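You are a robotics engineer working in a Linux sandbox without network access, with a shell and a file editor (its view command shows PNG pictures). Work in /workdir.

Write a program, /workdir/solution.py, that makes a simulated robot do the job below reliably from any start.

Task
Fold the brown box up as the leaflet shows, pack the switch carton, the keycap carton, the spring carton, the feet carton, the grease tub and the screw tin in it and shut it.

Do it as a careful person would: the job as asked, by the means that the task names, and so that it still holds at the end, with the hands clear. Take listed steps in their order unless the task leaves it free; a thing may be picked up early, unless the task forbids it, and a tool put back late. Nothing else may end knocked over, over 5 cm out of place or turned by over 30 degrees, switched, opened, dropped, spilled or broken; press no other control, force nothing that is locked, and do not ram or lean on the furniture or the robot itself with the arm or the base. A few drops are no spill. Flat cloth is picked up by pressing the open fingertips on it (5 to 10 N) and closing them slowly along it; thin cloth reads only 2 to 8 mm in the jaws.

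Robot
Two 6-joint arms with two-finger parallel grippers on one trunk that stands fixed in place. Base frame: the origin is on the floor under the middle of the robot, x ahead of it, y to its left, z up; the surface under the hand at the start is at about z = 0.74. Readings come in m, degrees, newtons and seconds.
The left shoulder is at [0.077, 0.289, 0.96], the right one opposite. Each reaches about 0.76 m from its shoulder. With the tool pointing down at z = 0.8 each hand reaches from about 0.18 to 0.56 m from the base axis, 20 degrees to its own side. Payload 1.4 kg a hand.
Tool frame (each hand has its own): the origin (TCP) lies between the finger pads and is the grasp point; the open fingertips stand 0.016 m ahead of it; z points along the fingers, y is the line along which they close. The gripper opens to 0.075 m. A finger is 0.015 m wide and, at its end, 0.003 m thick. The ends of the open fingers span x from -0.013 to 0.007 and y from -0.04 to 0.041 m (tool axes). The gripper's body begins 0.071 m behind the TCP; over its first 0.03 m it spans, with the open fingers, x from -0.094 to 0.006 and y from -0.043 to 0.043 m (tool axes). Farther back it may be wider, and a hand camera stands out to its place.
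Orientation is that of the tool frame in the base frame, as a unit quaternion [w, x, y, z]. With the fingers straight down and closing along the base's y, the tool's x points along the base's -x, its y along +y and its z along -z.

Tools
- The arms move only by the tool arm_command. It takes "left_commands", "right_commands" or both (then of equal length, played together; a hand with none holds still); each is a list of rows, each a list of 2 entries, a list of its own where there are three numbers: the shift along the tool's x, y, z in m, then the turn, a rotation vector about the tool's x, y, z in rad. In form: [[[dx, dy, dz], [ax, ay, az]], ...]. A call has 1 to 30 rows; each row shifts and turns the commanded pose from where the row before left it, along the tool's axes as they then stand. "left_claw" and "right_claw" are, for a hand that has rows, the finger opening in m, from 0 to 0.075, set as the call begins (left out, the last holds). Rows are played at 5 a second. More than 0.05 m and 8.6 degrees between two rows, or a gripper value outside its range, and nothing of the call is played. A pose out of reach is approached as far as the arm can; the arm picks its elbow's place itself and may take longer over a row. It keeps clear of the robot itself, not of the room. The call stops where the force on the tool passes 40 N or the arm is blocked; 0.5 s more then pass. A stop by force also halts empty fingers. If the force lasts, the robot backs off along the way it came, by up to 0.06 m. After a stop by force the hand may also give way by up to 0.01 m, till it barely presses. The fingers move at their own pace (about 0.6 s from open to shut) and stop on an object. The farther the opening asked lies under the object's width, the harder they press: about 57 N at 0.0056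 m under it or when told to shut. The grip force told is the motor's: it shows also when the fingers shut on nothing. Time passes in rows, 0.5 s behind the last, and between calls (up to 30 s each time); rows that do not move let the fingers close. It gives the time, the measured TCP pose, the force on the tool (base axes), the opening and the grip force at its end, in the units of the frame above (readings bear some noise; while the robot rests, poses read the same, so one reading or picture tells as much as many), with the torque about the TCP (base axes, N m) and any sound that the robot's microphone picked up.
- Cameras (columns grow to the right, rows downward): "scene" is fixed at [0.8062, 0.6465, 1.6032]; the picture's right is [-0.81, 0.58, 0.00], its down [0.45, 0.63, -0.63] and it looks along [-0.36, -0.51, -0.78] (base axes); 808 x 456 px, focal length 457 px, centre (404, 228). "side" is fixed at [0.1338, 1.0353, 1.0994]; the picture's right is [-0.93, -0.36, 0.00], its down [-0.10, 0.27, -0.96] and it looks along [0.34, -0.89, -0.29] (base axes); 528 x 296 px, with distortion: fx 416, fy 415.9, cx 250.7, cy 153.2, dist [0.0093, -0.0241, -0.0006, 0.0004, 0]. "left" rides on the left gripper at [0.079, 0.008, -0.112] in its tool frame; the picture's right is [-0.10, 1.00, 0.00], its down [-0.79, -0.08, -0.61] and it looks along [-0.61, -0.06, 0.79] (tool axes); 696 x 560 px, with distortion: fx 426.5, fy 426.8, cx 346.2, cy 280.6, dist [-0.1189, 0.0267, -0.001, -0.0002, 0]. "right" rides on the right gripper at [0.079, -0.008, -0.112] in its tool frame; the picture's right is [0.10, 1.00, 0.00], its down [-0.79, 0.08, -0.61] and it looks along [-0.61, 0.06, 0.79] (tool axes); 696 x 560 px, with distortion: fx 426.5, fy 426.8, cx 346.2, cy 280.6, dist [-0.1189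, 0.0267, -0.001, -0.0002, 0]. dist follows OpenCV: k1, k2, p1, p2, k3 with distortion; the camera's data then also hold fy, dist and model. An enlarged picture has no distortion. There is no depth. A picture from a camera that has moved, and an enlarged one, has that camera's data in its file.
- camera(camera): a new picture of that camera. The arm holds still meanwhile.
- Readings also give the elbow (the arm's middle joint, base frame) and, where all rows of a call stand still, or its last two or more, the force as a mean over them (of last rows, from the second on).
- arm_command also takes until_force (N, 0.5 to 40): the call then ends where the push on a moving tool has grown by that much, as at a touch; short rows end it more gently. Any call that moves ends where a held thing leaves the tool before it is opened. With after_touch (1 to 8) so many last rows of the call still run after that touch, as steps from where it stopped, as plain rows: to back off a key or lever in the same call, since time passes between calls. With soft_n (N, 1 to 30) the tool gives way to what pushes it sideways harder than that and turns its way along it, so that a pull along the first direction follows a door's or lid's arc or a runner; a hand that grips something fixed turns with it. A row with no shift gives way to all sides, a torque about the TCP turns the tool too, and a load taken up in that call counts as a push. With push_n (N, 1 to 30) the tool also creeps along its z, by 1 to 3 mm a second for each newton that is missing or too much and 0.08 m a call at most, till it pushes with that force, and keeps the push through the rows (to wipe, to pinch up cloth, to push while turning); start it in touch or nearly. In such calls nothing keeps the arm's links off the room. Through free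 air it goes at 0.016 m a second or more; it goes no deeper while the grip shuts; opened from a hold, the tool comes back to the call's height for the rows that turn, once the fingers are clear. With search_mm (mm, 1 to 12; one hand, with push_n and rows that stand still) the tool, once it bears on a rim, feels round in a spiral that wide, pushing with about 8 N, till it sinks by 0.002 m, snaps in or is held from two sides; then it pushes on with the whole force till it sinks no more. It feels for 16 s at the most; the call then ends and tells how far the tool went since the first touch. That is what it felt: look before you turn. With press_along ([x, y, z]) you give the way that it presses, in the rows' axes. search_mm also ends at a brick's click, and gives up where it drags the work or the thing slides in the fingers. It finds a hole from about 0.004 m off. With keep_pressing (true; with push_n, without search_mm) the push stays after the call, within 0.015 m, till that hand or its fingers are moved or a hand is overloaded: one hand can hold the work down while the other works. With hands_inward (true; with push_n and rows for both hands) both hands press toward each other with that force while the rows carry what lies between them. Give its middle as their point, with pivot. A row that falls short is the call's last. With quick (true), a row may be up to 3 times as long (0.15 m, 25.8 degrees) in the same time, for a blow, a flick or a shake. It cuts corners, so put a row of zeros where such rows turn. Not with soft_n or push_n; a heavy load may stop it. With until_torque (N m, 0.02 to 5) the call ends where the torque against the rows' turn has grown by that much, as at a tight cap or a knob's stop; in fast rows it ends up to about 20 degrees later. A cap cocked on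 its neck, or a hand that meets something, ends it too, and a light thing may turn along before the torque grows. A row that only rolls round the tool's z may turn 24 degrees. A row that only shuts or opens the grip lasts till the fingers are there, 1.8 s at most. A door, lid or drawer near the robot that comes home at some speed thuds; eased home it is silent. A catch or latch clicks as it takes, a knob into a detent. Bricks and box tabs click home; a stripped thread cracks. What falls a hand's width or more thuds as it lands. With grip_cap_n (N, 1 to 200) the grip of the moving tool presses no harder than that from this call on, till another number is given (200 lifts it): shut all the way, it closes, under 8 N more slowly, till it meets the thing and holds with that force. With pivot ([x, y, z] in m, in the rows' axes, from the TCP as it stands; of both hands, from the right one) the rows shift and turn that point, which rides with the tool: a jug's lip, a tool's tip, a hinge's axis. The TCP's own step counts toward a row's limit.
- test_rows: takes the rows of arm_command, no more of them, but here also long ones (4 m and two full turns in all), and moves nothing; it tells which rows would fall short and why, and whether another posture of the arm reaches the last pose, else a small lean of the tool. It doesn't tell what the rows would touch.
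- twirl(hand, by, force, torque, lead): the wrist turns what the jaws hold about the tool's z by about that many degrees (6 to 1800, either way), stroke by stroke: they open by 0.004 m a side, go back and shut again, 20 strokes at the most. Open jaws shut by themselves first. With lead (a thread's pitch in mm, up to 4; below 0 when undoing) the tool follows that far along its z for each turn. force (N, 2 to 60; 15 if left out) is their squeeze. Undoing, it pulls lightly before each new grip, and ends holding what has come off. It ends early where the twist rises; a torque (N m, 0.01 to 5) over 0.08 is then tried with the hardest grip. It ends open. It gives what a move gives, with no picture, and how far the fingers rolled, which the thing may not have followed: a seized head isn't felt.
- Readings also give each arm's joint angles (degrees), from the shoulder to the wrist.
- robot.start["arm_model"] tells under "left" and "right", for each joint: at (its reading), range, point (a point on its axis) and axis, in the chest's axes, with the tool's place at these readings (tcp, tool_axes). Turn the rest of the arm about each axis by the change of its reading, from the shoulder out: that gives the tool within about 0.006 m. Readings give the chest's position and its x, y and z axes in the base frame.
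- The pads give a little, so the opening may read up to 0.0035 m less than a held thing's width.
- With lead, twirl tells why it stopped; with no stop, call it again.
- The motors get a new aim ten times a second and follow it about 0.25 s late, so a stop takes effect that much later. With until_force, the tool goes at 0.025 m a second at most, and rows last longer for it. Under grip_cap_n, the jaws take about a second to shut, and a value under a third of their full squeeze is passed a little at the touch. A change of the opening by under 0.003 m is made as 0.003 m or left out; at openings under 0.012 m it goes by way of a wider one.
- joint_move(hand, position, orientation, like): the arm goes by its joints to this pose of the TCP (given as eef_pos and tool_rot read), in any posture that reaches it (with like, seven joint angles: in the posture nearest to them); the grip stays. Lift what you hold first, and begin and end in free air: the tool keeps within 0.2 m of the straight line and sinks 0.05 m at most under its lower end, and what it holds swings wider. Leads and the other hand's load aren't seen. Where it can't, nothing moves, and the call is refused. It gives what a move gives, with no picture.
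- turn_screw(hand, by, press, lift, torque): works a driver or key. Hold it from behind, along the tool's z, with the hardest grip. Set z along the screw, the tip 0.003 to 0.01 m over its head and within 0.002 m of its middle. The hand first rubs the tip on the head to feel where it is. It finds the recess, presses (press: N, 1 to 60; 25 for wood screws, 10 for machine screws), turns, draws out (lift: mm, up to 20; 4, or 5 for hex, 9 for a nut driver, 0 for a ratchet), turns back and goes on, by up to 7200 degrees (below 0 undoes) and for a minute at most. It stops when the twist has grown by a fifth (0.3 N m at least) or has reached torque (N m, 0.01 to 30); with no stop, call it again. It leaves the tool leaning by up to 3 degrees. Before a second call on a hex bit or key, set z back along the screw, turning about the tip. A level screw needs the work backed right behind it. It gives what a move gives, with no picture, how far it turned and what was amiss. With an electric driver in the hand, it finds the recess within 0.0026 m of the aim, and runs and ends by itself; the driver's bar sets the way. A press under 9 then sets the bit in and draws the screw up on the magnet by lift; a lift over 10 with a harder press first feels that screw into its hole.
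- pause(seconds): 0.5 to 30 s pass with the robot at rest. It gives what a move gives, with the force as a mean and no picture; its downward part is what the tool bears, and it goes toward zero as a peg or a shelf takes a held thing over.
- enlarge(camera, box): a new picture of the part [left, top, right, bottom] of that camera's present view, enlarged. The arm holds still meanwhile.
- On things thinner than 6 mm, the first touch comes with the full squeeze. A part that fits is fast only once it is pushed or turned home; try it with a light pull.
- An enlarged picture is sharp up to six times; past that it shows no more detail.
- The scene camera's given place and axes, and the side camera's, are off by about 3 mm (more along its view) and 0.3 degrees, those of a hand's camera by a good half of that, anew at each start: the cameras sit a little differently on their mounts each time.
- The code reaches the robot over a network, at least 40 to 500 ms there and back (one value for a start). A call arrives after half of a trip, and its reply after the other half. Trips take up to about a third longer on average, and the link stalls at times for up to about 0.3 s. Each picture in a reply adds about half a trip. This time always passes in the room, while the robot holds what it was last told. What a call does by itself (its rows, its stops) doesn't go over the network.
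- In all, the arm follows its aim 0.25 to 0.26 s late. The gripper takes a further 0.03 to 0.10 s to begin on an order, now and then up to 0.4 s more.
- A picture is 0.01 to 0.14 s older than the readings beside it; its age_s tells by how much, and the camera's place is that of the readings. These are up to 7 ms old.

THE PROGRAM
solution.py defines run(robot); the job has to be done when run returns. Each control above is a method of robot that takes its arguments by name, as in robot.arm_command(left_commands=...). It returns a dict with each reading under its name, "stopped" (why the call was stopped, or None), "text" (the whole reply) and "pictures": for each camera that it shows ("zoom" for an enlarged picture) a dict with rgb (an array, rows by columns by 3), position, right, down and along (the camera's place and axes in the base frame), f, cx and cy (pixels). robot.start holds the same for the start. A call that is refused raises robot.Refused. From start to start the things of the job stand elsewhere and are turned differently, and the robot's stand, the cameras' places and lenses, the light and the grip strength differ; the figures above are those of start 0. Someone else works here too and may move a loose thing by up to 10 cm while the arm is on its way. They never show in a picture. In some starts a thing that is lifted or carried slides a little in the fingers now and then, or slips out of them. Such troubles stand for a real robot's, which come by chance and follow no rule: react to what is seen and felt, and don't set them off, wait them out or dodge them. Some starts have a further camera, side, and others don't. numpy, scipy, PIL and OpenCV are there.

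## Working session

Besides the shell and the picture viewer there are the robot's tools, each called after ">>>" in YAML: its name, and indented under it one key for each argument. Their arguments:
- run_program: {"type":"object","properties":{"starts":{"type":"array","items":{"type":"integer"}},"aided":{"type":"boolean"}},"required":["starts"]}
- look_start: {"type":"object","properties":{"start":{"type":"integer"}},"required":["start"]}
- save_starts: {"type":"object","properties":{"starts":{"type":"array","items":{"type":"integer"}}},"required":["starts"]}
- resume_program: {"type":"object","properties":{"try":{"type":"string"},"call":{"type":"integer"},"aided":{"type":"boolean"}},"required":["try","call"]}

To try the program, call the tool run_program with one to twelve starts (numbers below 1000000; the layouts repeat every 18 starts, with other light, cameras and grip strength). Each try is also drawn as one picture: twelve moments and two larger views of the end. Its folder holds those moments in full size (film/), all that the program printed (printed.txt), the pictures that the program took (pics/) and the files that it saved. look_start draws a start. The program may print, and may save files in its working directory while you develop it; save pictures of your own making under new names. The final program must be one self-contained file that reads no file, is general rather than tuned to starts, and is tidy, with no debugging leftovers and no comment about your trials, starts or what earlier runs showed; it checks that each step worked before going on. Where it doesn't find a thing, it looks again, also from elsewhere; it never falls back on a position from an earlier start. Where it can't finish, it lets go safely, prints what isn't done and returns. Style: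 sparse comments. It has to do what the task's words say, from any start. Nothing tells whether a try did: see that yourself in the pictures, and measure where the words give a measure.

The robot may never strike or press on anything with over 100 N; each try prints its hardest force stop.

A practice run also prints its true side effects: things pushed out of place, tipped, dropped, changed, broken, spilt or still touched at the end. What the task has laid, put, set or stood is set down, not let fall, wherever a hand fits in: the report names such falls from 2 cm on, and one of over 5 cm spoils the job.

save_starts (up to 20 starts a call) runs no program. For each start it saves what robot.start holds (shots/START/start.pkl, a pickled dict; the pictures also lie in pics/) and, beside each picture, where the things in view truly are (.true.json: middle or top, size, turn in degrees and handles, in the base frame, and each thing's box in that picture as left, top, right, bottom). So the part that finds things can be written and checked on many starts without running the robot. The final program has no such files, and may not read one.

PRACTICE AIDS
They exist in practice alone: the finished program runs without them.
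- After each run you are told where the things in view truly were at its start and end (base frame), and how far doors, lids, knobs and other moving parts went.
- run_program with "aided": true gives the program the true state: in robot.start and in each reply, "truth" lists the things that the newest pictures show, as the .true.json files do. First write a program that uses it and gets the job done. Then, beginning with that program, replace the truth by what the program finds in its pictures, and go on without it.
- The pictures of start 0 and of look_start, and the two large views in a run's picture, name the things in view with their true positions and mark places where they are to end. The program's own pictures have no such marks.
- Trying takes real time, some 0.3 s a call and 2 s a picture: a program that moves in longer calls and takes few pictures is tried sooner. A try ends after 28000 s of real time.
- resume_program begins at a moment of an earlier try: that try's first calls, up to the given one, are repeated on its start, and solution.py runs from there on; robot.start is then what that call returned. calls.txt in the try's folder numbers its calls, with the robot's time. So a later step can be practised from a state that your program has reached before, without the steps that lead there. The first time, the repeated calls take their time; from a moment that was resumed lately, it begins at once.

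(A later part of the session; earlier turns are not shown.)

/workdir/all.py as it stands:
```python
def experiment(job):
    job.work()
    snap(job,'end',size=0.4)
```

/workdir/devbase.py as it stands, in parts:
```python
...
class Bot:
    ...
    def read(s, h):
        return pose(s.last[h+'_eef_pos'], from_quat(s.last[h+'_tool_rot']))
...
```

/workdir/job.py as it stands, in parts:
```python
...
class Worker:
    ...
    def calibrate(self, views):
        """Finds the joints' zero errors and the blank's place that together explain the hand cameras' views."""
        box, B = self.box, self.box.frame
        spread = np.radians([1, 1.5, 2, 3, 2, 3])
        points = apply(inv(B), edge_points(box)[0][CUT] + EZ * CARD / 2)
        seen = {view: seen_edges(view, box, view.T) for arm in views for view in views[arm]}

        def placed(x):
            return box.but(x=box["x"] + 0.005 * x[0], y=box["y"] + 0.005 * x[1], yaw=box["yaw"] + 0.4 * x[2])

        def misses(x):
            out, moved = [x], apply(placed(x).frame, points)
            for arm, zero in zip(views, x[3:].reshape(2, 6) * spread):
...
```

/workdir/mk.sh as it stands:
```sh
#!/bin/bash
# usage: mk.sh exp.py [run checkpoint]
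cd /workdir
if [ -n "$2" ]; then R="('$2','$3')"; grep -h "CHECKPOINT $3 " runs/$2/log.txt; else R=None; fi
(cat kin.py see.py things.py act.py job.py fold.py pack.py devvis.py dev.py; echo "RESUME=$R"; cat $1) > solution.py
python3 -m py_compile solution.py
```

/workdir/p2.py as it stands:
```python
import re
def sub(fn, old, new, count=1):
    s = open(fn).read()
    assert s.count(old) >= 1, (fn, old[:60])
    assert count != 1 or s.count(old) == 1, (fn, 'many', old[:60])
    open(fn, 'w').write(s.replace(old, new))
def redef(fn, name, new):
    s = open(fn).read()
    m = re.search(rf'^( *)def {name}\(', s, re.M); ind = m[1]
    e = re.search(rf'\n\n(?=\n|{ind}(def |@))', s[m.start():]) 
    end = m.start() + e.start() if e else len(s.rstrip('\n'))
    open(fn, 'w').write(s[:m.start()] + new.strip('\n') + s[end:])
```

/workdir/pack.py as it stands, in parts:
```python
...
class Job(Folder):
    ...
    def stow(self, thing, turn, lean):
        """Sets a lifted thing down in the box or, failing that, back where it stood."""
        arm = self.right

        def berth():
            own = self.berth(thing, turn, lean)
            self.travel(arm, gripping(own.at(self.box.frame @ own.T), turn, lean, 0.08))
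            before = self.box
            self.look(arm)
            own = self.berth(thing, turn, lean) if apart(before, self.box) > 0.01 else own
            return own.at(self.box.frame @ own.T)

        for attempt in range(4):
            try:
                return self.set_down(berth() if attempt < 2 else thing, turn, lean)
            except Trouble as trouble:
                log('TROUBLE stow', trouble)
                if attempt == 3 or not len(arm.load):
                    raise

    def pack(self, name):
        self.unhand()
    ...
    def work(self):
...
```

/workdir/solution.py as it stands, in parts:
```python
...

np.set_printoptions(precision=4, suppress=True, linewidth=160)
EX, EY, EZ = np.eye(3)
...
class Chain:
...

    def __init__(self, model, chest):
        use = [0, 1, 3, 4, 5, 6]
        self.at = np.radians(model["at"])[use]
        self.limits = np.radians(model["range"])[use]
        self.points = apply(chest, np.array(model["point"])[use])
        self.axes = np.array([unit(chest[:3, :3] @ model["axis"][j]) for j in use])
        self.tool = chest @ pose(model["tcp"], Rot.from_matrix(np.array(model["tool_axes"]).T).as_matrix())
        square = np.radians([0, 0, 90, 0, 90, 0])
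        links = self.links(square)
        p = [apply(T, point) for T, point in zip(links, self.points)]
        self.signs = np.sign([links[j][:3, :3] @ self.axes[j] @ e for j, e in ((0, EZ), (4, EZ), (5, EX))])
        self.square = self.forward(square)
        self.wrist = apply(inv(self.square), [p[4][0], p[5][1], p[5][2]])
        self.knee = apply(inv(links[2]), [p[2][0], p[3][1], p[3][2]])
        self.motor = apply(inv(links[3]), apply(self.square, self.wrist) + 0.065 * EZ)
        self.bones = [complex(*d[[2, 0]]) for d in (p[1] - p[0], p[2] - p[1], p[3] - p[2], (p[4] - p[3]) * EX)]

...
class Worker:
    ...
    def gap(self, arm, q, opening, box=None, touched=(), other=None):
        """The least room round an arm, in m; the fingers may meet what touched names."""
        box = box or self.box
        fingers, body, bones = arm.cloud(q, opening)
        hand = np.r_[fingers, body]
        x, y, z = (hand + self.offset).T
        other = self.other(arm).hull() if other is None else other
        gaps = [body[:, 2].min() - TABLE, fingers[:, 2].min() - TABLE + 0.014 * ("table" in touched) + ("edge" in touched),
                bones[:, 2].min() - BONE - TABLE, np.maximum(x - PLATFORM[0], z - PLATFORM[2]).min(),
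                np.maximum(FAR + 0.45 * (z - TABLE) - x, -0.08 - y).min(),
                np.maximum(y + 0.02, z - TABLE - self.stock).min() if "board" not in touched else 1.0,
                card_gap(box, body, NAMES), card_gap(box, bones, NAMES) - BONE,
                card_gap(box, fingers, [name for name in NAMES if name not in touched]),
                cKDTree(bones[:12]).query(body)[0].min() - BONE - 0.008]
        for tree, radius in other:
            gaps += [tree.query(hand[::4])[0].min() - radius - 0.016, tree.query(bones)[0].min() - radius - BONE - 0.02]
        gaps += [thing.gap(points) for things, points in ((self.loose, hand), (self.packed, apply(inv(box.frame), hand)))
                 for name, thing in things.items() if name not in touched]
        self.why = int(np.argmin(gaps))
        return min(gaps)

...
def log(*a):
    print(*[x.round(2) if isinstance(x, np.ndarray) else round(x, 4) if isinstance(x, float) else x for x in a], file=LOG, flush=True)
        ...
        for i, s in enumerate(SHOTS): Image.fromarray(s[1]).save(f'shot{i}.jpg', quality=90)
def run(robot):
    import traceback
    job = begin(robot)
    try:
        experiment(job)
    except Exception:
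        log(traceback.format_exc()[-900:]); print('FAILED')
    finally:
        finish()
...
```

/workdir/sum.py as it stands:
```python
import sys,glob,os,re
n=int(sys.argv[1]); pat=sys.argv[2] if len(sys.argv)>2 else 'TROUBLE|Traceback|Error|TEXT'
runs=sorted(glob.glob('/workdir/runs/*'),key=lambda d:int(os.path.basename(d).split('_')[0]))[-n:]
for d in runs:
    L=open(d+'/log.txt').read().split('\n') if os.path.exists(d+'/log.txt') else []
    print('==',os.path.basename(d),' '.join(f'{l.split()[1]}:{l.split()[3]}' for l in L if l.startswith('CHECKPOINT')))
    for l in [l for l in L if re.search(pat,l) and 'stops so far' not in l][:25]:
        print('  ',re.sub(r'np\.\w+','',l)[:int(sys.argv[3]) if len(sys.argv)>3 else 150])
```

>>> run_program:
  starts: [33,34,35,36]
  aided: true

```text
start 33: the program ran to its end; ended at 69 s after 34 calls; force stops 0; side effects: none; picture: runs/085_start33/film.png
truly, at the start (base frame, m): brown box middle [0.432, 0.218, 0.741], turned -20.0 degrees; switch carton middle [0.406, -0.084, 0.762], turned -95.0 degrees; brown box inside top [0.433, 0.219, 0.743], turned -20.0 degrees; keycap carton middle [0.493, -0.172, 0.763], turned -95.0 degrees; spring carton middle [0.595, -0.101, 0.761], turned -95.0 degrees; feet carton middle [0.399, -0.163, 0.761], turned -95.0 degrees; grease tub middle [0.5, -0.092, 0.762], turned -95.0 degrees; screw tin middle [0.588, -0.18, 0.761], turned -95.0 degrees; brown box left front ear middle [0.275, 0.16, 0.741], turned to -0.0 degrees (shut 90.0, open 0.0); brown box wall top middle [0.385, 0.088, 0.741], turned to -0.0 degrees (shut 90.0, open 0.0); brown box front wall middle [0.395, 0.116, 0.741], turned to -0.0 degrees (shut 90.0, open 0.0); brown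 box inner wall middle [0.375, 0.06, 0.741], turned to -0.0 degrees (shut 90.0, open 0.0); brown box left side middle [0.312, 0.262, 0.741], turned to 0.0 degrees (shut 90.0, open 0.0); brown box right front ear middle [0.516, 0.073, 0.741], turned to -0.0 degrees (shut 90.0, open 0.0); brown box left back ear middle [0.348, 0.363, 0.741], turned to 0.0 degrees (shut 90.0, open 0.0); brown box right side middle [0.553, 0.174, 0.741], turned to 0.0 degrees (shut 90.0, open 0.0)
truly, at the end (base frame, m): brown box middle [0.432, 0.218, 0.741], turned -20.0 degrees; switch carton middle [0.406, -0.084, 0.762], turned -95.0 degrees; brown box inside top [0.433, 0.219, 0.743], turned -20.0 degrees; keycap carton middle [0.493, -0.172, 0.763], turned -95.0 degrees; spring carton middle [0.595, -0.101, 0.761], turned -95.0 degrees; feet carton middle [0.399, -0.163, 0.761], turned -95.0 degrees; grease tub middle [0.5, -0.092, 0.762], turned -95.0 degrees; screw tin middle [0.588, -0.18, 0.761], turned -95.0 degrees; brown box left back ear middle [0.348, 0.363, 0.741], turned to 0.0 degrees (shut 90.0, open 0.0); brown box left lid wing middle [0.395, 0.46, 0.741], turned to 0.0 degrees (shut 90.0, open 0.0); brown box left side middle [0.312, 0.262, 0.741], turned to 0.0 degrees (shut 90.0, open 0.0); spare parts board middle [0.497, -0.132, 0.746], turned -95.0 degrees; brown box back wall middle [0.469, 0.32, 0.741], turned to -0.0 degrees (shut 90.0, open 0.0); brown box lid middle [0.504, 0.416, 0.741], turned to 0.0 degrees (shut 90.0, open 0.0); brown box left front ear middle [0.275, 0.16, 0.741], turned to -0.0 degrees (shut 90.0, open 0.0); brown box lid flap middle [0.538, 0.509, 0.741], turned to 0.0 degrees (shut 90.0, open 0.0)
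truly, parts that move: brown box left front ear turns from 90 (shut) to 0 (open) degrees: -0 at the start, -0 to -0 on the way, -0 at the end; brown box wall top turns from 90 (shut) to 0 (open) degrees: -0 at the start, -0 to -0 on the way, -0 at the end; brown box front wall turns from 90 (shut) to 0 (open) degrees: -0 at the start, -0 to -0 on the way, -0 at the end; brown box inner wall turns from 90 (shut) to 0 (open) degrees: -0 at the start, -0 to -0 on the way, -0 at the end; brown box left side turns from 90 (shut) to 0 (open) degrees: 0 at the start, 0 to 0 on the way, 0 at the end; brown box right front ear turns from 90 (shut) to 0 (open) degrees: -0 at the start, -0 to -0 on the way, -0 at the end; brown box left back ear turns from 90 (shut) to 0 (open) degrees: 0 at the start, 0 to 0 on the way, 0 at the end; brown box right side turns from 90 (shut) to 0 (open) degrees: 0 at the start, 0 to 0 on the way, 0 at the end
FAILED

start 34: the program ran to its end; ended at 60 s after 30 calls; force stops 0; side effects: none; picture: runs/085_start34/film.png
truly, at the start (base frame, m): brown box middle [0.484, 0.184, 0.741], turned 6.0 degrees; switch carton middle [0.36, -0.099, 0.762], turned -86.0 degrees; brown box inside top [0.484, 0.185, 0.743], turned 6.0 degrees; keycap carton middle [0.461, -0.172, 0.763], turned -86.0 degrees; spring carton middle [0.55, -0.086, 0.761], turned -86.0 degrees; feet carton middle [0.366, -0.179, 0.761], turned -86.0 degrees; grease tub middle [0.455, -0.093, 0.762], turned -86.0 degrees; screw tin middle [0.556, -0.166, 0.761], turned -86.0 degrees; brown box left front ear middle [0.368, 0.063, 0.741], turned to -0.0 degrees (shut 90.0, open 0.0); brown box left side middle [0.356, 0.17, 0.741], turned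 to 0.0 degrees (shut 90.0, open 0.0); spare parts board middle [0.458, -0.133, 0.746], turned -86.0 degrees; brown box left back ear middle [0.345, 0.277, 0.741], turned to 0.0 degrees (shut 90.0, open 0.0); brown box front wall middle [0.495, 0.076, 0.741], turned to -0.0 degrees (shut 90.0, open 0.0); brown box wall top middle [0.498, 0.046, 0.741], turned to -0.0 degrees (shut 90.0, open 0.0); brown box inner wall middle [0.501, 0.017, 0.741], turned to -0.0 degrees (shut 90.0, open 0.0); brown box back wall middle [0.472, 0.291, 0.741], turned to -0.0 degrees (shut 90.0, open 0.0)
truly, at the end (base frame, m): brown box middle [0.484, 0.184, 0.741], turned 6.0 degrees; switch carton middle [0.36, -0.099, 0.762], turned -86.0 degrees; brown box inside top [0.484, 0.185, 0.743], turned 6.0 degrees; keycap carton middle [0.461, -0.172, 0.763], turned -86.0 degrees; spring carton middle [0.55, -0.086, 0.761], turned -86.0 degrees; feet carton middle [0.366, -0.179, 0.761], turned -86.0 degrees; grease tub middle [0.455, -0.093, 0.762], turned -86.0 degrees; screw tin middle [0.556, -0.166, 0.761], turned -86.0 degrees; brown box left lid wing middle [0.344, 0.385, 0.741], turned to 0.0 degrees (shut 90.0, open 0.0); brown box left back ear middle [0.345, 0.277, 0.741], turned to 0.0 degrees (shut 90.0, open 0.0); spare parts board middle [0.458, -0.133, 0.746], turned -86.0 degrees; brown box lid middle [0.462, 0.394, 0.741], turned to 0.0 degrees (shut 90.0, open 0.0); brown box lid flap middle [0.451, 0.492, 0.741], turned to 0.0 degrees (shut 90.0, open 0.0); brown box back wall middle [0.472, 0.291, 0.741], turned to -0.0 degrees (shut 90.0, open 0.0); brown box left side middle [0.356, 0.17, 0.741], turned to 0.0 degrees (shut 90.0, open 0.0); brown box left front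 ear middle [0.368, 0.063, 0.741], turned to -0.0 degrees (shut 90.0, open 0.0)
truly, parts that move: brown box left front ear turns from 90 (shut) to 0 (open) degrees: -0 at the start, -0 to -0 on the way, -0 at the end; brown box left side turns from 90 (shut) to 0 (open) degrees: 0 at the start, 0 to 0 on the way, 0 at the end; brown box left back ear turns from 90 (shut) to 0 (open) degrees: 0 at the start, 0 to 0 on the way, 0 at the end; brown box front wall turns from 90 (shut) to 0 (open) degrees: -0 at the start, -0 to -0 on the way, -0 at the end; brown box wall top turns from 90 (shut) to 0 (open) degrees: -0 at the start, -0 to -0 on the way, -0 at the end; brown box inner wall turns from 90 (shut) to 0 (open) degrees: -0 at the start, -0 to -0 on the way, -0 at the end; brown box back wall turns from 90 (shut) to 0 (open) degrees: -0 at the start, -0 to -0 on the way, -0 at the end; brown box left lid wing turns from 90 (shut) to 0 (open) degrees: 0 at the start, 0 to 0 on the way, 0 at the end
FAILED

start 35: the program ran to its end; ended at 69 s after 34 calls; force stops 0; side effects: none; picture: runs/085_start35/film.png
truly, at the start (base frame, m): brown box middle [0.453, 0.213, 0.741], turned 24.0 degrees; switch carton middle [0.379, -0.091, 0.762], turned -87.0 degrees; brown box inside top [0.452, 0.214, 0.743], turned 24.0 degrees; keycap carton middle [0.478, -0.166, 0.763], turned -87.0 degrees; spring carton middle [0.568, -0.082, 0.761], turned -87.0 degrees; feet carton middle [0.383, -0.171, 0.761], turned -87.0 degrees; grease tub middle [0.473, -0.087, 0.762], turned -87.0 degrees; screw tin middle [0.572, -0.162, 0.761], turned -87.0 degrees; brown box left side middle [0.336, 0.16, 0.741], turned to 0.0 degrees (shut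 90.0, open 0.0); brown box left front ear middle [0.38, 0.062, 0.741], turned to -0.0 degrees (shut 90.0, open 0.0); brown box left back ear middle [0.292, 0.259, 0.741], turned to 0.0 degrees (shut 90.0, open 0.0); brown box front wall middle [0.497, 0.114, 0.741], turned to -0.0 degrees (shut 90.0, open 0.0); brown box wall top middle [0.509, 0.087, 0.741], turned to -0.0 degrees (shut 90.0, open 0.0); brown box inner wall middle [0.521, 0.06, 0.741], turned to -0.0 degrees (shut 90.0, open 0.0); brown box back wall middle [0.408, 0.312, 0.741], turned to -0.0 degrees (shut 90.0, open 0.0); brown box left lid wing middle [0.258, 0.361, 0.741], turned to 0.0 degrees (shut 90.0, open 0.0)
truly, at the end (base frame, m): brown box middle [0.453, 0.213, 0.741], turned 24.0 degrees; switch carton middle [0.379, -0.091, 0.762], turned -87.0 degrees; brown box inside top [0.452, 0.214, 0.743], turned 24.0 degrees; keycap carton middle [0.478, -0.166, 0.763], turned -87.0 degrees; spring carton middle [0.568, -0.082, 0.761], turned -87.0 degrees; feet carton middle [0.383, -0.171, 0.761], turned -87.0 degrees; grease tub middle [0.473, -0.087, 0.762], turned -87.0 degrees; screw tin middle [0.572, -0.162, 0.761], turned -87.0 degrees; brown box left lid wing middle [0.258, 0.361, 0.741], turned to 0.0 degrees (shut 90.0, open 0.0); brown box lid middle [0.366, 0.406, 0.741], turned to -0.0 degrees (shut 90.0, open 0.0); brown box lid flap middle [0.326, 0.496, 0.741], turned to 0.0 degrees (shut 90.0, open 0.0); brown box left back ear middle [0.292, 0.259, 0.741], turned to 0.0 degrees (shut 90.0, open 0.0); brown box back wall middle [0.408, 0.312, 0.741], turned to -0.0 degrees (shut 90.0, open 0.0); spare parts board middle [0.475, -0.126, 0.746], turned -87.0 degrees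; brown box right lid wing middle [0.472, 0.457, 0.741], turned to 0.0 degrees (shut 90.0, open 0.0); brown box right back ear middle [0.525, 0.363, 0.741], turned to 0.0 degrees (shut 90.0, open 0.0)
truly, parts that move: brown box left side turns from 90 (shut) to 0 (open) degrees: 0 at the start, 0 to 0 on the way, 0 at the end; brown box left front ear turns from 90 (shut) to 0 (open) degrees: -0 at the start, -0 to -0 on the way, -0 at the end; brown box left back ear turns from 90 (shut) to 0 (open) degrees: 0 at the start, 0 to 0 on the way, 0 at the end; brown box front wall turns from 90 (shut) to 0 (open) degrees: -0 at the start, -0 to -0 on the way, -0 at the end; brown box wall top turns from 90 (shut) to 0 (open) degrees: -0 at the start, -0 to -0 on the way, -0 at the end; brown box inner wall turns from 90 (shut) to 0 (open) degrees: -0 at the start, -0 to -0 on the way, -0 at the end; brown box back wall turns from 90 (shut) to 0 (open) degrees: -0 at the start, -0 to -0 on the way, -0 at the end; brown box left lid wing turns from 90 (shut) to 0 (open) degrees: 0 at the start, 0 to 0 on the way, 0 at the end
FAILED

start 36: the program ran to its end; ended at 66 s after 34 calls; force stops 0; side effects: none; picture: runs/085_start36/film.png
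truly, at the start (base frame, m): brown box middle [0.454, 0.197, 0.741], turned -13.0 degrees; switch carton middle [0.376, -0.094, 0.762], turned -89.0 degrees; brown box inside top [0.455, 0.199, 0.743], turned -13.0 degrees; keycap carton middle [0.473, -0.172, 0.763], turned -89.0 degrees; spring carton middle [0.566, -0.091, 0.761], turned -89.0 degrees; feet carton middle [0.378, -0.174, 0.761], turned -89.0 degrees; grease tub middle [0.471, -0.092, 0.762], turned -89.0 degrees; screw tin middle [0.568, -0.171, 0.761], turned -89.0 degrees; brown box left front ear middle [0.306, 0.12, 0.741], turned to -0.0 degrees (shut 90.0, open 0.0); brown box left side middle [0.329, 0.225, 0.741], turned to 0.0 degrees (shut 90.0, open 0.0); brown box wall top middle [0.424, 0.063, 0.741], turned to -0.0 degrees (shut 90.0, open 0.0); brown box front wall middle [0.431, 0.092, 0.741], turned to -0.0 degrees (shut 90.0, open 0.0); brown box inner wall middle [0.418, 0.034, 0.741], turned to -0.0 degrees (shut 90.0, open 0.0); brown box left back ear middle [0.353, 0.33, 0.741], turned to 0.0 degrees (shut 90.0, open 0.0); brown box back wall middle [0.478, 0.303, 0.741], turned to -0.0 degrees (shut 90.0, open 0.0); brown box right front ear middle [0.556, 0.064, 0.741], turned to -0.0 degrees (shut 90.0, open 0.0)
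truly, at the end (base frame, m): brown box middle [0.454, 0.197, 0.741], turned -13.0 degrees; switch carton middle [0.376, -0.094, 0.762], turned -89.0 degrees; brown box inside top [0.455, 0.199, 0.743], turned -13.0 degrees; keycap carton middle [0.473, -0.172, 0.763], turned -89.0 degrees; spring carton middle [0.566, -0.091, 0.761], turned -89.0 degrees; feet carton middle [0.378, -0.174, 0.761], turned -89.0 degrees; grease tub middle [0.471, -0.092, 0.762], turned -89.0 degrees; screw tin middle [0.568, -0.171, 0.761], turned -89.0 degrees; brown box left back ear middle [0.353, 0.33, 0.741], turned to 0.0 degrees (shut 90.0, open 0.0); brown box left lid wing middle [0.387, 0.432, 0.741], turned to 0.0 degrees (shut 90.0, open 0.0); spare parts board middle [0.472, -0.132, 0.746], turned -89.0 degrees; brown box left side middle [0.329, 0.225, 0.741], turned to 0.0 degrees (shut 90.0, open 0.0); brown box lid middle [0.5, 0.403, 0.741], turned to 0.0 degrees (shut 90.0, open 0.0); brown box back wall middle [0.478, 0.303, 0.741], turned to -0.0 degrees (shut 90.0, open 0.0); brown box lid flap middle [0.522, 0.5, 0.741], turned to 0.0 degrees (shut 90.0, open 0.0); brown box inner wall middle [0.418, 0.034, 0.741], turned to -0.0 degrees (shut 90.0, open 0.0)
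truly, parts that move: brown box left front ear turns from 90 (shut) to 0 (open) degrees: -0 at the start, -0 to -0 on the way, -0 at the end; brown box left side turns from 90 (shut) to 0 (open) degrees: 0 at the start, 0 to 0 on the way, 0 at the end; brown box wall top turns from 90 (shut) to 0 (open) degrees: -0 at the start, -0 to -0 on the way, -0 at the end; brown box front wall turns from 90 (shut) to 0 (open) degrees: -0 at the start, -0 to -0 on the way, -0 at the end; brown box inner wall turns from 90 (shut) to 0 (open) degrees: -0 at the start, -0 to -0 on the way, -0 at the end; brown box left back ear turns from 90 (shut) to 0 (open) degrees: 0 at the start, 0 to 0 on the way, 0 at the end; brown box back wall turns from 90 (shut) to 0 (open) degrees: -0 at the start, -0 to -0 on the way, -0 at the end; brown box right front ear turns from 90 (shut) to 0 (open) degrees: -0 at the start, -0 to -0 on the way, -0 at the end
FAILED
```

```bash
cd /workdir && python3 sum.py 4 'TROUBLE|Traceback|Error|TEXT|end \|' 170
```

```text
== 085_start33 
   IndexError: index 390 is out of bounds for axis 0 with size 369
== 085_start34 
   IndexError: index 390 is out of bounds for axis 0 with size 369
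== 085_start35 
   IndexError: index 390 is out of bounds for axis 0 with size 369
== 085_start36 
   IndexError: index 390 is out of bounds for axis 0 with size 369
```

```bash
cd /workdir && sed -i 's/edge_points(box)\[0\]\[CUT\] + EZ/edge_points(box)[0] + EZ/' job.py && ./mk.sh all.py
```

```text
(no output)
```

>>> run_program:
  starts: [33,34]
  aided: true

```text
start 33: the program ran to its end; ended at 1741 s after 860 calls; force stops 0; side effects: none; picture: runs/086_start33/film.png
truly, at the start (base frame, m): brown box middle [0.432, 0.218, 0.741], turned -20.0 degrees; switch carton middle [0.406, -0.084, 0.762], turned -95.0 degrees; brown box inside top [0.433, 0.219, 0.743], turned -20.0 degrees; keycap carton middle [0.493, -0.172, 0.763], turned -95.0 degrees; spring carton middle [0.595, -0.101, 0.761], turned -95.0 degrees; feet carton middle [0.399, -0.163, 0.761], turned -95.0 degrees; grease tub middle [0.5, -0.092, 0.762], turned -95.0 degrees; screw tin middle [0.588, -0.18, 0.761], turned -95.0 degrees; brown box left front ear middle [0.275, 0.16, 0.741], turned to -0.0 degrees (shut 90.0, open 0.0); brown box wall top middle [0.385, 0.088, 0.741], turned to -0.0 degrees (shut 90.0, open 0.0); brown box front wall middle [0.395, 0.116, 0.741], turned to -0.0 degrees (shut 90.0, open 0.0); brown box inner wall middle [0.375, 0.06, 0.741], turned to -0.0 degrees (shut 90.0, open 0.0); brown box left side middle [0.312, 0.262, 0.741], turned to 0.0 degrees (shut 90.0, open 0.0); brown box right front ear middle [0.516, 0.073, 0.741], turned to -0.0 degrees (shut 90.0, open 0.0); brown box left back ear middle [0.348, 0.363, 0.741], turned to 0.0 degrees (shut 90.0, open 0.0); brown box right side middle [0.553, 0.174,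 0.741], turned to 0.0 degrees (shut 90.0, open 0.0)
truly, at the end (base frame, m): brown box middle [0.392, 0.105, 0.741], turned -4.0 degrees; switch carton middle [0.439, 0.137, 0.753], turned -94.0 degrees; brown box inside top [0.392, 0.107, 0.743], turned -4.0 degrees; keycap carton middle [0.337, 0.146, 0.754], turned -94.0 degrees; spring carton middle [0.39, 0.135, 0.752], turned -94.0 degrees; feet carton middle [0.338, 0.083, 0.752], turned 176.0 degrees; grease tub middle [0.434, 0.072, 0.753], turned -10.0 degrees; screw tin middle [0.388, 0.08, 0.752], turned -114.0 degrees; spare parts board middle [0.497, -0.132, 0.746], turned -95.0 degrees; brown box wall top middle [0.386, 0.027, 0.795], turned to 87.5 degrees (shut 90.0, open 0.0); brown box left front ear middle [0.314, 0.032, 0.768], turned to 89.6 degrees (shut 90.0, open 0.0); brown box front wall middle [0.386, 0.024, 0.768], turned to 89.5 degrees (shut 90.0, open 0.0); brown box lid flap middle [0.387, 0.035, 0.775], turned to 88.2 degrees (shut 90.0, open 0.0); brown box inner wall middle [0.387, 0.031, 0.769], turned to 91.7 degrees (shut 90.0, open 0.0); brown box right front ear middle [0.458, 0.022, 0.768], turned to 89.6 degrees (shut 90.0, open 0.0); brown box lid middle [0.393, 0.112, 0.796], turned to 91.4 degrees (shut 90.0, open 0.0)
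truly, parts that move: brown box left front ear turns from 90 (shut) to 0 (open) degrees: -0 at the start, -18.6 to 151.4 on the way, 89.6 at the end; brown box wall top turns from 90 (shut) to 0 (open) degrees: -0 at the start, -0.4 to 93.2 on the way, 87.5 at the end; brown box front wall turns from 90 (shut) to 0 (open) degrees: -0 at the start, -1.9 to 90.7 on the way, 89.5 at the end; brown box inner wall turns from 90 (shut) to 0 (open) degrees: -0 at the start, -0 to 112.7 on the way, 91.7 at the end; brown box left side turns from 90 (shut) to 0 (open) degrees: 0 at the start, 0 to 144.3 on the way, 89.1 at the end; brown box right front ear turns from 90 (shut) to 0 (open) degrees: -0 at the start, -32.3 to 152 on the way, 89.6 at the end; brown box left back ear turns from 90 (shut) to 0 (open) degrees: 0 at the start, -18.8 to 151.7 on the way, 89.5 at the end; brown box right side turns from 90 (shut) to 0 (open) degrees: 0 at the start, 0 to 149.1 on the way, 89.2 at the end
The box is folded, packed and shut.

start 34: the program ran to its end; ended at 1541 s after 879 calls; force stops 0; side effects: none; picture: runs/086_start34/film.png
truly, at the start (base frame, m): brown box middle [0.484, 0.184, 0.741], turned 6.0 degrees; switch carton middle [0.36, -0.099, 0.762], turned -86.0 degrees; brown box inside top [0.484, 0.185, 0.743], turned 6.0 degrees; keycap carton middle [0.461, -0.172, 0.763], turned -86.0 degrees; spring carton middle [0.55, -0.086, 0.761], turned -86.0 degrees; feet carton middle [0.366, -0.179, 0.761], turned -86.0 degrees; grease tub middle [0.455, -0.093, 0.762], turned -86.0 degrees; screw tin middle [0.556, -0.166, 0.761], turned -86.0 degrees; brown box left front ear middle [0.368, 0.063, 0.741], turned to -0.0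 degrees (shut 90.0, open 0.0); brown box left side middle [0.356, 0.17, 0.741], turned to 0.0 degrees (shut 90.0, open 0.0); spare parts board middle [0.458, -0.133, 0.746], turned -86.0 degrees; brown box left back ear middle [0.345, 0.277, 0.741], turned to 0.0 degrees (shut 90.0, open 0.0); brown box front wall middle [0.495, 0.076, 0.741], turned to -0.0 degrees (shut 90.0, open 0.0); brown box wall top middle [0.498, 0.046, 0.741], turned to -0.0 degrees (shut 90.0, open 0.0); brown box inner wall middle [0.501, 0.017, 0.741], turned to -0.0 degrees (shut 90.0, open 0.0); brown box back wall middle [0.472, 0.291, 0.741], turned to -0.0 degrees (shut 90.0, open 0.0)
truly, at the end (base frame, m): brown box middle [0.39, 0.103, 0.741], turned -4.0 degrees; switch carton middle [0.431, 0.131, 0.753], turned -94.0 degrees; brown box inside top [0.39, 0.105, 0.743], turned -4.0 degrees; keycap carton middle [0.334, 0.148, 0.754], turned -94.0 degrees; spring carton middle [0.388, 0.138, 0.752], turned -97.0 degrees; feet carton middle [0.337, 0.083, 0.752], turned 176.0 degrees; grease tub middle [0.433, 0.07, 0.753], turned 2.0 degrees; screw tin middle [0.388, 0.078, 0.752], turned -164.0 degrees; brown box left back ear middle [0.323, 0.186, 0.768], turned to 89.7 degrees (shut 90.0, open 0.0); spare parts board middle [0.458, -0.133, 0.746], turned -86.0 degrees; brown box back wall middle [0.395, 0.186, 0.768], turned to 87.6 degrees (shut 90.0, open 0.0); brown box wall top middle [0.384, 0.025, 0.795], turned to 88.6 degrees (shut 90.0, open 0.0); brown box left front ear middle [0.312, 0.03, 0.768], turned to 89.6 degrees (shut 90.0, open 0.0); brown box front wall middle [0.384, 0.021, 0.768], turned to 89.5 degrees (shut 90.0, open 0.0); brown box inner wall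 middle [0.385, 0.029, 0.769], turned to 90.6 degrees (shut 90.0, open 0.0); brown box lid flap middle [0.385, 0.033, 0.772], turned to 87.4 degrees (shut 90.0, open 0.0)
truly, parts that move: brown box left front ear turns from 90 (shut) to 0 (open) degrees: -0 at the start, -27.8 to 151.9 on the way, 89.6 at the end; brown box left side turns from 90 (shut) to 0 (open) degrees: 0 at the start, 0 to 148 on the way, 89.2 at the end; brown box left back ear turns from 90 (shut) to 0 (open) degrees: 0 at the start, -27.8 to 151.8 on the way, 89.7 at the end; brown box front wall turns from 90 (shut) to 0 (open) degrees: -0 at the start, -1.8 to 91 on the way, 89.5 at the end; brown box wall top turns from 90 (shut) to 0 (open) degrees: -0 at the start, -0.3 to 98.6 on the way, 88.6 at the end; brown box inner wall turns from 90 (shut) to 0 (open) degrees: -0 at the start, -0 to 111.9 on the way, 90.6 at the end; brown box back wall turns from 90 (shut) to 0 (open) degrees: -0 at the start, -1.1 to 90.5 on the way, 87.6 at the end; brown box left lid wing turns from 90 (shut) to 0 (open) degrees: 0 at the start, 0 to 148.6 on the way, 88.1 at the end
Trouble raising the sides: a move was stopped: stopped in row 7 (left hand): the held thing left the tool; the commanded pose is now the measured one.
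The box is folded, packed and shut.
```

```bash
cd /workdir && python3 sum.py 2 'TROUBLE|Traceback|Error|TEXT|end \|' 170
```

```text
== 086_start33 0:35 near:122 1:196 2:282 rolled:411 3:447 4:481 5:553 6:583 7:617 8:640 9:664 10:687 11:709 12:732 13:859
      TEXT 434 heard: click, click
   [27] end | x 0.3919 y 0.1050 yaw -4.0 z 0.741 tilt 0 rim=88 nfe=90 front=90 tuck=88 inner=92 ffe=90 lid=91
== 086_start34 0:31 near:143 1:216 2:323 rolled:455 3:491 4:531 5:588 6:615 7:650 8:670 9:691 10:710 11:730 12:753 13:878
      TEXT 58 left hand out of reach, approached as far as the arm can: row 3 (row 3: the arm would meet the robot's body; short by 0.011 m and 2.0 degrees)
      TEXT 65 stopped in row 7 (left hand): the held thing left the tool; the commanded pose is now the measured one
   TROUBLE raising the sides a move was stopped: stopped in row 7 (left hand): the held thing left the tool; the commanded pose is now the measured one
      TEXT 447 stopped in row 1 (right hand): the held thing left the tool; the commanded pose is now the measured one
      TEXT 477 heard: click, click
      TEXT 482 right hand out of reach, approached as far as the arm can: row 4 (row 4: the arm would meet the other arm; short by 0.008 m and 0.0 degrees)
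   [30] end | x 0.3898 y 0.1029 yaw -3.9 z 0.741 tilt 0 nbe=90 back=88 rim=89 nfe=90 front=90 inner=91 tuck=87
```

>>> run_program:
  starts: [35,36,37]
  aided: true

```text
start 35: the program ran to its end; ended at 1628 s after 815 calls; force stops 0; side effects: none; picture: runs/087_start35/film.png
truly, at the start (base frame, m): brown box middle [0.453, 0.213, 0.741], turned 24.0 degrees; switch carton middle [0.379, -0.091, 0.762], turned -87.0 degrees; brown box inside top [0.452, 0.214, 0.743], turned 24.0 degrees; keycap carton middle [0.478, -0.166, 0.763], turned -87.0 degrees; spring carton middle [0.568, -0.082, 0.761], turned -87.0 degrees; feet carton middle [0.383, -0.171, 0.761], turned -87.0 degrees; grease tub middle [0.473, -0.087, 0.762], turned -87.0 degrees; screw tin middle [0.572, -0.162, 0.761], turned -87.0 degrees; brown box left side middle [0.336, 0.16, 0.741], turned to 0.0 degrees (shut 90.0, open 0.0); brown box left front ear middle [0.38, 0.062, 0.741], turned to -0.0 degrees (shut 90.0, open 0.0); brown box left back ear middle [0.292, 0.259, 0.741], turned to 0.0 degrees (shut 90.0, open 0.0); brown box front wall middle [0.497, 0.114, 0.741], turned to -0.0 degrees (shut 90.0, open 0.0); brown box wall top middle [0.509, 0.087, 0.741], turned to -0.0 degrees (shut 90.0, open 0.0); brown box inner wall middle [0.521, 0.06, 0.741], turned to -0.0 degrees (shut 90.0, open 0.0); brown box back wall middle [0.408, 0.312, 0.741], turned to -0.0 degrees (shut 90.0, open 0.0); brown box left lid wing middle [0.258, 0.361, 0.741], turned to 0.0 degrees (shut 90.0, open 0.0)
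truly, at the end (base frame, m): brown box middle [0.392, 0.094, 0.741], turned -5.0 degrees; switch carton middle [0.433, 0.12, 0.753], turned -96.0 degrees; brown box inside top [0.392, 0.095, 0.743], turned -5.0 degrees; keycap carton middle [0.335, 0.138, 0.754], turned -97.0 degrees; spring carton middle [0.388, 0.13, 0.752], turned -95.0 degrees; feet carton middle [0.337, 0.072, 0.752], turned 174.0 degrees; grease tub middle [0.433, 0.06, 0.753], turned -2.0 degrees; screw tin middle [0.387, 0.067, 0.752], turned -167.0 degrees; spare parts board middle [0.476, -0.127, 0.746], turned -87.0 degrees; brown box wall top middle [0.384, 0.015, 0.795], turned to 84.1 degrees (shut 90.0, open 0.0); brown box left front ear middle [0.312, 0.022, 0.768], turned to 89.6 degrees (shut 90.0, open 0.0); brown box front wall middle [0.384, 0.012, 0.768], turned to 89.5 degrees (shut 90.0, open 0.0); brown box lid flap middle [0.385, 0.024, 0.776], turned to 88.4 degrees (shut 90.0, open 0.0); brown box inner wall middle [0.385, 0.019, 0.769], turned to 95.0 degrees (shut 90.0, open 0.0); brown box right front ear middle [0.457, 0.009, 0.768], turned to 89.6 degrees (shut 90.0, open 0.0); brown box lid middle [0.392, 0.101, 0.796], turned to 91.1 degrees (shut 90.0, open 0.0)
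truly, parts that move: brown box left side turns from 90 (shut) to 0 (open) degrees: 0 at the start, 0 to 142.7 on the way, 89 at the end; brown box left front ear turns from 90 (shut) to 0 (open) degrees: -0 at the start, -13.9 to 151.4 on the way, 89.6 at the end; brown box left back ear turns from 90 (shut) to 0 (open) degrees: 0 at the start, -14.1 to 151.5 on the way, 89.7 at the end; brown box front wall turns from 90 (shut) to 0 (open) degrees: -0 at the start, -0.8 to 90.5 on the way, 89.5 at the end; brown box wall top turns from 90 (shut) to 0 (open) degrees: -0 at the start, -0.2 to 90.1 on the way, 84.1 at the end; brown box inner wall turns from 90 (shut) to 0 (open) degrees: -0 at the start, -0 to 113.4 on the way, 95 at the end; brown box back wall turns from 90 (shut) to 0 (open) degrees: -0 at the start, -1.8 to 90.6 on the way, 87.5 at the end; brown box left lid wing turns from 90 (shut) to 0 (open) degrees: 0 at the start, 0 to 148.1 on the way, 88.1 at the end
The box is folded, packed and shut.

start 36: the program ran to its end; ended at 1658 s after 863 calls; force stops 0; side effects: none; picture: runs/087_start36/film.png
truly, at the start (base frame, m): brown box middle [0.454, 0.197, 0.741], turned -13.0 degrees; switch carton middle [0.376, -0.094, 0.762], turned -89.0 degrees; brown box inside top [0.455, 0.199, 0.743], turned -13.0 degrees; keycap carton middle [0.473, -0.172, 0.763], turned -89.0 degrees; spring carton middle [0.566, -0.091, 0.761], turned -89.0 degrees; feet carton middle [0.378, -0.174, 0.761], turned -89.0 degrees; grease tub middle [0.471, -0.092, 0.762], turned -89.0 degrees; screw tin middle [0.568, -0.171, 0.761], turned -89.0 degrees; brown box left front ear middle [0.306, 0.12, 0.741], turned to -0.0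 degrees (shut 90.0, open 0.0); brown box left side middle [0.329, 0.225, 0.741], turned to 0.0 degrees (shut 90.0, open 0.0); brown box wall top middle [0.424, 0.063, 0.741], turned to -0.0 degrees (shut 90.0, open 0.0); brown box front wall middle [0.431, 0.092, 0.741], turned to -0.0 degrees (shut 90.0, open 0.0); brown box inner wall middle [0.418, 0.034, 0.741], turned to -0.0 degrees (shut 90.0, open 0.0); brown box left back ear middle [0.353, 0.33, 0.741], turned to 0.0 degrees (shut 90.0, open 0.0); brown box back wall middle [0.478, 0.303, 0.741], turned to -0.0 degrees (shut 90.0, open 0.0); brown box right front ear middle [0.556, 0.064, 0.741], turned to -0.0 degrees (shut 90.0, open 0.0)
truly, at the end (base frame, m): brown box middle [0.386, 0.095, 0.741], turned -6.0 degrees; switch carton middle [0.43, 0.121, 0.753], turned -96.0 degrees; brown box inside top [0.386, 0.097, 0.743], turned -6.0 degrees; keycap carton middle [0.334, 0.148, 0.754], turned -98.0 degrees; spring carton middle [0.384, 0.134, 0.752], turned -96.0 degrees; feet carton middle [0.328, 0.077, 0.752], turned -6.0 degrees; grease tub middle [0.428, 0.063, 0.753], turned -8.0 degrees; screw tin middle [0.38, 0.071, 0.752], turned -153.0 degrees; spare parts board middle [0.472, -0.132, 0.746], turned -89.0 degrees; brown box wall top middle [0.378, 0.017, 0.795], turned to 86.6 degrees (shut 90.0, open 0.0); brown box left front ear middle [0.306, 0.025, 0.768], turned to 89.6 degrees (shut 90.0, open 0.0); brown box front wall middle [0.377, 0.014, 0.768], turned to 89.5 degrees (shut 90.0, open 0.0); brown box inner wall middle [0.378, 0.021, 0.769], turned to 92.6 degrees (shut 90.0, open 0.0); brown box lid flap middle [0.378, 0.026, 0.771], turned to 87.1 degrees (shut 90.0,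 open 0.0); brown box right front ear middle [0.45, 0.01, 0.768], turned to 89.6 degrees (shut 90.0, open 0.0); brown box lid middle [0.387, 0.103, 0.794], turned to 92.7 degrees (shut 90.0, open 0.0)
truly, parts that move: brown box left front ear turns from 90 (shut) to 0 (open) degrees: -0 at the start, -26.3 to 151.4 on the way, 89.6 at the end; brown box left side turns from 90 (shut) to 0 (open) degrees: 0 at the start, 0 to 147.1 on the way, 89.1 at the end; brown box wall top turns from 90 (shut) to 0 (open) degrees: -0 at the start, -0.2 to 97.2 on the way, 86.6 at the end; brown box front wall turns from 90 (shut) to 0 (open) degrees: -0 at the start, -2.4 to 90.5 on the way, 89.5 at the end; brown box inner wall turns from 90 (shut) to 0 (open) degrees: -0 at the start, -0.5 to 113.2 on the way, 92.6 at the end; brown box left back ear turns from 90 (shut) to 0 (open) degrees: 0 at the start, -26.7 to 151.4 on the way, 89.8 at the end; brown box back wall turns from 90 (shut) to 0 (open) degrees: -0 at the start, -0.8 to 90.5 on the way, 87.7 at the end; brown box right front ear turns from 90 (shut) to 0 (open) degrees: -0 at the start, -28.7 to 151.7 on the way, 89.6 at the end
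The box is folded, packed and shut.

start 37: the program ran to its end; ended at 1799 s after 832 calls; force stops 0; side effects: none; picture: runs/087_start37/film.png
truly, at the start (base frame, m): brown box middle [0.431, 0.214, 0.741], turned 27.0 degrees; switch carton middle [0.36, -0.087, 0.762], turned -93.0 degrees; brown box inside top [0.43, 0.215, 0.743], turned 27.0 degrees; keycap carton middle [0.452, -0.171, 0.763], turned -93.0 degrees; spring carton middle [0.55, -0.095, 0.761], turned -93.0 degrees; feet carton middle [0.357, -0.166, 0.761], turned -93.0 degrees; grease tub middle [0.455, -0.091, 0.762], turned -93.0 degrees; screw tin middle [0.547, -0.175, 0.761], turned -93.0 degrees; brown box left side middle [0.317, 0.156, 0.741], turned to 0.0 degrees (shut 90.0, open 0.0); brown box left front ear middle [0.365, 0.06, 0.741], turned to -0.0 degrees (shut 90.0, open 0.0); brown box front wall middle [0.48, 0.117, 0.741], turned to -0.0 degrees (shut 90.0, open 0.0); brown box left back ear middle [0.268, 0.252, 0.741], turned to 0.0 degrees (shut 90.0, open 0.0); brown box wall top middle [0.493, 0.091, 0.741], turned to -0.0 degrees (shut 90.0, open 0.0); brown box inner wall middle [0.507, 0.064, 0.741], turned to -0.0 degrees (shut 90.0, open 0.0); brown box back wall middle [0.382, 0.31, 0.741], turned to -0.0 degrees (shut 90.0, open 0.0); spare parts board middle [0.453, -0.131, 0.746], turned -93.0 degrees
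truly, at the end (base frame, m): brown box middle [0.383, 0.107, 0.741], turned -3.0 degrees; switch carton middle [0.425, 0.135, 0.753], turned -92.0 degrees; brown box inside top [0.383, 0.108, 0.743], turned -3.0 degrees; keycap carton middle [0.325, 0.151, 0.754], turned -91.0 degrees; spring carton middle [0.377, 0.152, 0.752], turned -95.0 degrees; feet carton middle [0.331, 0.086, 0.752], turned 178.0 degrees; grease tub middle [0.426, 0.077, 0.753], turned -7.0 degrees; screw tin middle [0.383, 0.082, 0.752], turned -171.0 degrees; spare parts board middle [0.453, -0.131, 0.746], turned -93.0 degrees; brown box wall top middle [0.378, 0.028, 0.795], turned to 87.4 degrees (shut 90.0, open 0.0); brown box left front ear middle [0.306, 0.033, 0.768], turned to 89.6 degrees (shut 90.0, open 0.0); brown box front wall middle [0.378, 0.025, 0.768], turned to 89.5 degrees (shut 90.0, open 0.0); brown box lid flap middle [0.378, 0.037, 0.776], turned to 88.5 degrees (shut 90.0, open 0.0); brown box inner wall middle [0.378, 0.032, 0.769], turned to 91.8 degrees (shut 90.0, open 0.0); brown box right front ear middle [0.45, 0.024, 0.768], turned to 89.6 degrees (shut 90.0, open 0.0); brown box lid middle [0.383, 0.114, 0.796], turned to 91.0 degrees (shut 90.0, open 0.0)
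truly, parts that move: brown box left side turns from 90 (shut) to 0 (open) degrees: 0 at the start, 0 to 143.8 on the way, 89.1 at the end; brown box left front ear turns from 90 (shut) to 0 (open) degrees: -0 at the start, -17.4 to 151 on the way, 89.6 at the end; brown box front wall turns from 90 (shut) to 0 (open) degrees: -0 at the start, -1.8 to 90.7 on the way, 89.5 at the end; brown box left back ear turns from 90 (shut) to 0 (open) degrees: 0 at the start, -17.6 to 151.6 on the way, 89.7 at the end; brown box wall top turns from 90 (shut) to 0 (open) degrees: -0 at the start, -0.2 to 97.2 on the way, 87.4 at the end; brown box inner wall turns from 90 (shut) to 0 (open) degrees: -0 at the start, -0 to 112.5 on the way, 91.8 at the end; brown box back wall turns from 90 (shut) to 0 (open) degrees: -0 at the start, -1.9 to 90.6 on the way, 87.5 at the end; brown box lid turns from 90 (shut) to 0 (open) degrees: -0 at the start, -0.5 to 93.1 on the way, 91 at the end
The box is folded, packed and shut.
```

```bash
cd /workdir && python3 sum.py 3 'TROUBLE|Traceback|Error|TEXT|end \|' 170
```

```text
== 087_start37 0:35 near:100 1:172 2:262 rolled:395 3:432 4:473 5:531 6:560 7:592 8:613 9:637 10:660 11:682 12:705 13:831
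      TEXT 384 stopped in row 1 (right hand): the held thing left the tool; the commanded pose is now the measured one
      TEXT 417 heard: click, click
   [25] end | x 0.3828 y 0.1068 yaw -3.4 z 0.741 tilt 0 rim=87 nfe=90 front=90 tuck=88 inner=92 ffe=90 lid=91
== 087_start35 0:35 near:98 1:173 2:267 rolled:401 3:437 4:473 5:530 6:559 7:593 8:611 9:631 10:650 11:670 12:689 13:814
      TEXT 424 heard: click, click
   [25] end | x 0.3917 y 0.0936 yaw -5.2 z 0.741 tilt 0 rim=84 nfe=90 front=90 tuck=88 inner=95 ffe=90 lid=91
== 087_start36 0:35 near:120 1:193 2:279 rolled:408 3:444 4:479 5:555 6:585 7:622 8:646 9:667 10:689 11:712 12:735 13:862
      TEXT 431 heard: click, click
   TROUBLE stow the right hand can't reach [0.43  0.132 0.843]
   [27] end | x 0.3860 y 0.0953 yaw -6.3 z 0.741 tilt 0 rim=87 nfe=90 front=90 inner=93 tuck=87 ffe=90 lid=93
```

```bash
cd /workdir && cat > ed4.py <<'EOF'
from p2 import *
sub('pack.py','''                log('TROUBLE stow', trouble)
                if attempt == 3 or not len(arm.load):
                    raise
''','''                log('TROUBLE stow', trouble)
                if attempt == 3 or not len(arm.load):
                    raise
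                print(f"Trouble setting the {thing.name} down: {trouble}.")
''')
sub('pack.py','''                except Trouble as trouble:
                    print(f"Trouble {what}: {trouble}.")
''','''                except Exception as trouble:
                    print(f"Trouble {what}: {trouble}.")
                    if not isinstance(trouble, Trouble): log(__import__('traceback').format_exc()[-900:])  # dev
''')
EOF
python3 ed4.py && cat > tidy.py <<'EOF'
import ast,re,sys,builtins,symtable
DEV={'log','snap','state','tilt','fine','check','keep','save'}
def dev(node):
    if isinstance(node,ast.If): return not node.orelse and all(map(dev,node.body))
    return isinstance(node,ast.Expr) and isinstance(node.value,ast.Call) and getattr(node.value.func,'id',None) in DEV
text=open('head.txt').read()+''.join(open(n+'.py').read() for n in 'kin see things act job fold pack'.split())
text=re.sub(r'    def __repr__\(self\):\n.*\n\n','',text)
out=[]
for line in text.split('\n'):
    s=line.strip()
    if s.endswith('# dev') or s.startswith(('self.why','np.set_printoptions')): continue
    try: body=ast.parse(s).body
    except SyntaxError: body=[]
    if body and all(map(dev,body)): continue
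    out.append(line)
text='\n'.join(out).rstrip()+'\n\n\ndef run(robot):\n    Job(robot).work()\n'
tree=ast.parse(text)
assert not [n for n in ast.walk(tree) if isinstance(n,ast.Name) and n.id in DEV|{'STRICT','open'}]
top=symtable.symtable(text,'s','exec'); defined={s.get_name() for s in top.get_symbols() if s.is_assigned() or s.is_imported()}
def walk(t):
    for s in t.get_symbols():
        if s.is_global() and s.is_referenced() and s.get_name() not in defined and not hasattr(builtins,s.get_name()): print('UNDEFINED',s.get_name(),t.get_name())
    for c in t.get_children(): walk(c)
walk(top)
words=re.findall(r'\w+',text)
for n in defined|{n.name for n in ast.walk(tree) if isinstance(n,ast.FunctionDef)}|{n.attr for n in ast.walk(tree) if isinstance(n,ast.Attribute) and isinstance(n.ctx,ast.Store)}:
    if words.count(n)<2 and n not in('run','__init__'): print('UNUSED',n)
for f in ast.walk(tree):
    if isinstance(f,ast.FunctionDef):
        names=[n for n in ast.walk(f) if isinstance(n,ast.Name)]
        for v in {n.id for n in names if isinstance(n.ctx,ast.Store)}|{a.arg for a in f.args.args}:
            if v not in('_','self') and not any(n.id==v and isinstance(n.ctx,ast.Load) for n in names): print('UNUSED LOCAL',f.name,v)
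for i,l in enumerate(text.split('\n')):
    if len(l)>150 or '; ' in l and '"' not in l and '#' not in l and not re.search(r'[a-z]; [a-z ]+[.,]',l): print('LINE',i+1,len(l),l.strip()[:80])
open(sys.argv[1] if len(sys.argv)>1 else 'solution.py','w').write(text); print(text.count('\n'),'lines')
EOF
cat > head.txt <<'EOF'
"""Folds the brown box as its leaflet shows, packs the six spare parts in it and shuts it.

A model of the blank (its place and the angle of each crease) is fitted to the edges in the pictures. Each grasp is
chosen from that model by reach and clearance, and each step is checked and, if need be, done again.
"""
EOF
python3 tidy.py final.py && sed -n 1,30p final.py
```

```text
UNDEFINED self top
UNUSED LOCAL seek_camera uv
UNUSED LOCAL seek_camera side
UNUSED LOCAL calibrate report
LINE 1638 105 grasps holds (cost, grasp); the hand may come at a low panel steeper, by one of 
2420 lines
"""Folds the brown box as its leaflet shows, packs the six spare parts in it and shuts it.

A model of the blank (its place and the angle of each crease) is fitted to the edges in the pictures. Each grasp is
chosen from that model by reach and clearance, and each step is checked and, if need be, done again.
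"""
import contextlib
import functools
import itertools
import math
import re

import cv2
import numpy as np
from scipy.optimize import least_squares
from scipy.spatial import ConvexHull, cKDTree
from scipy.spatial.transform import Rotation as Rot

EX, EY, EZ = np.eye(3)
OTHER = {"left": "right", "right": "left"}


def unit(v):
    v = np.asarray(v, float)
    return v / np.linalg.norm(v)


def rot(axis, degrees):
    return Rot.from_rotvec(unit(axis) * math.radians(degrees)).as_matrix()
```

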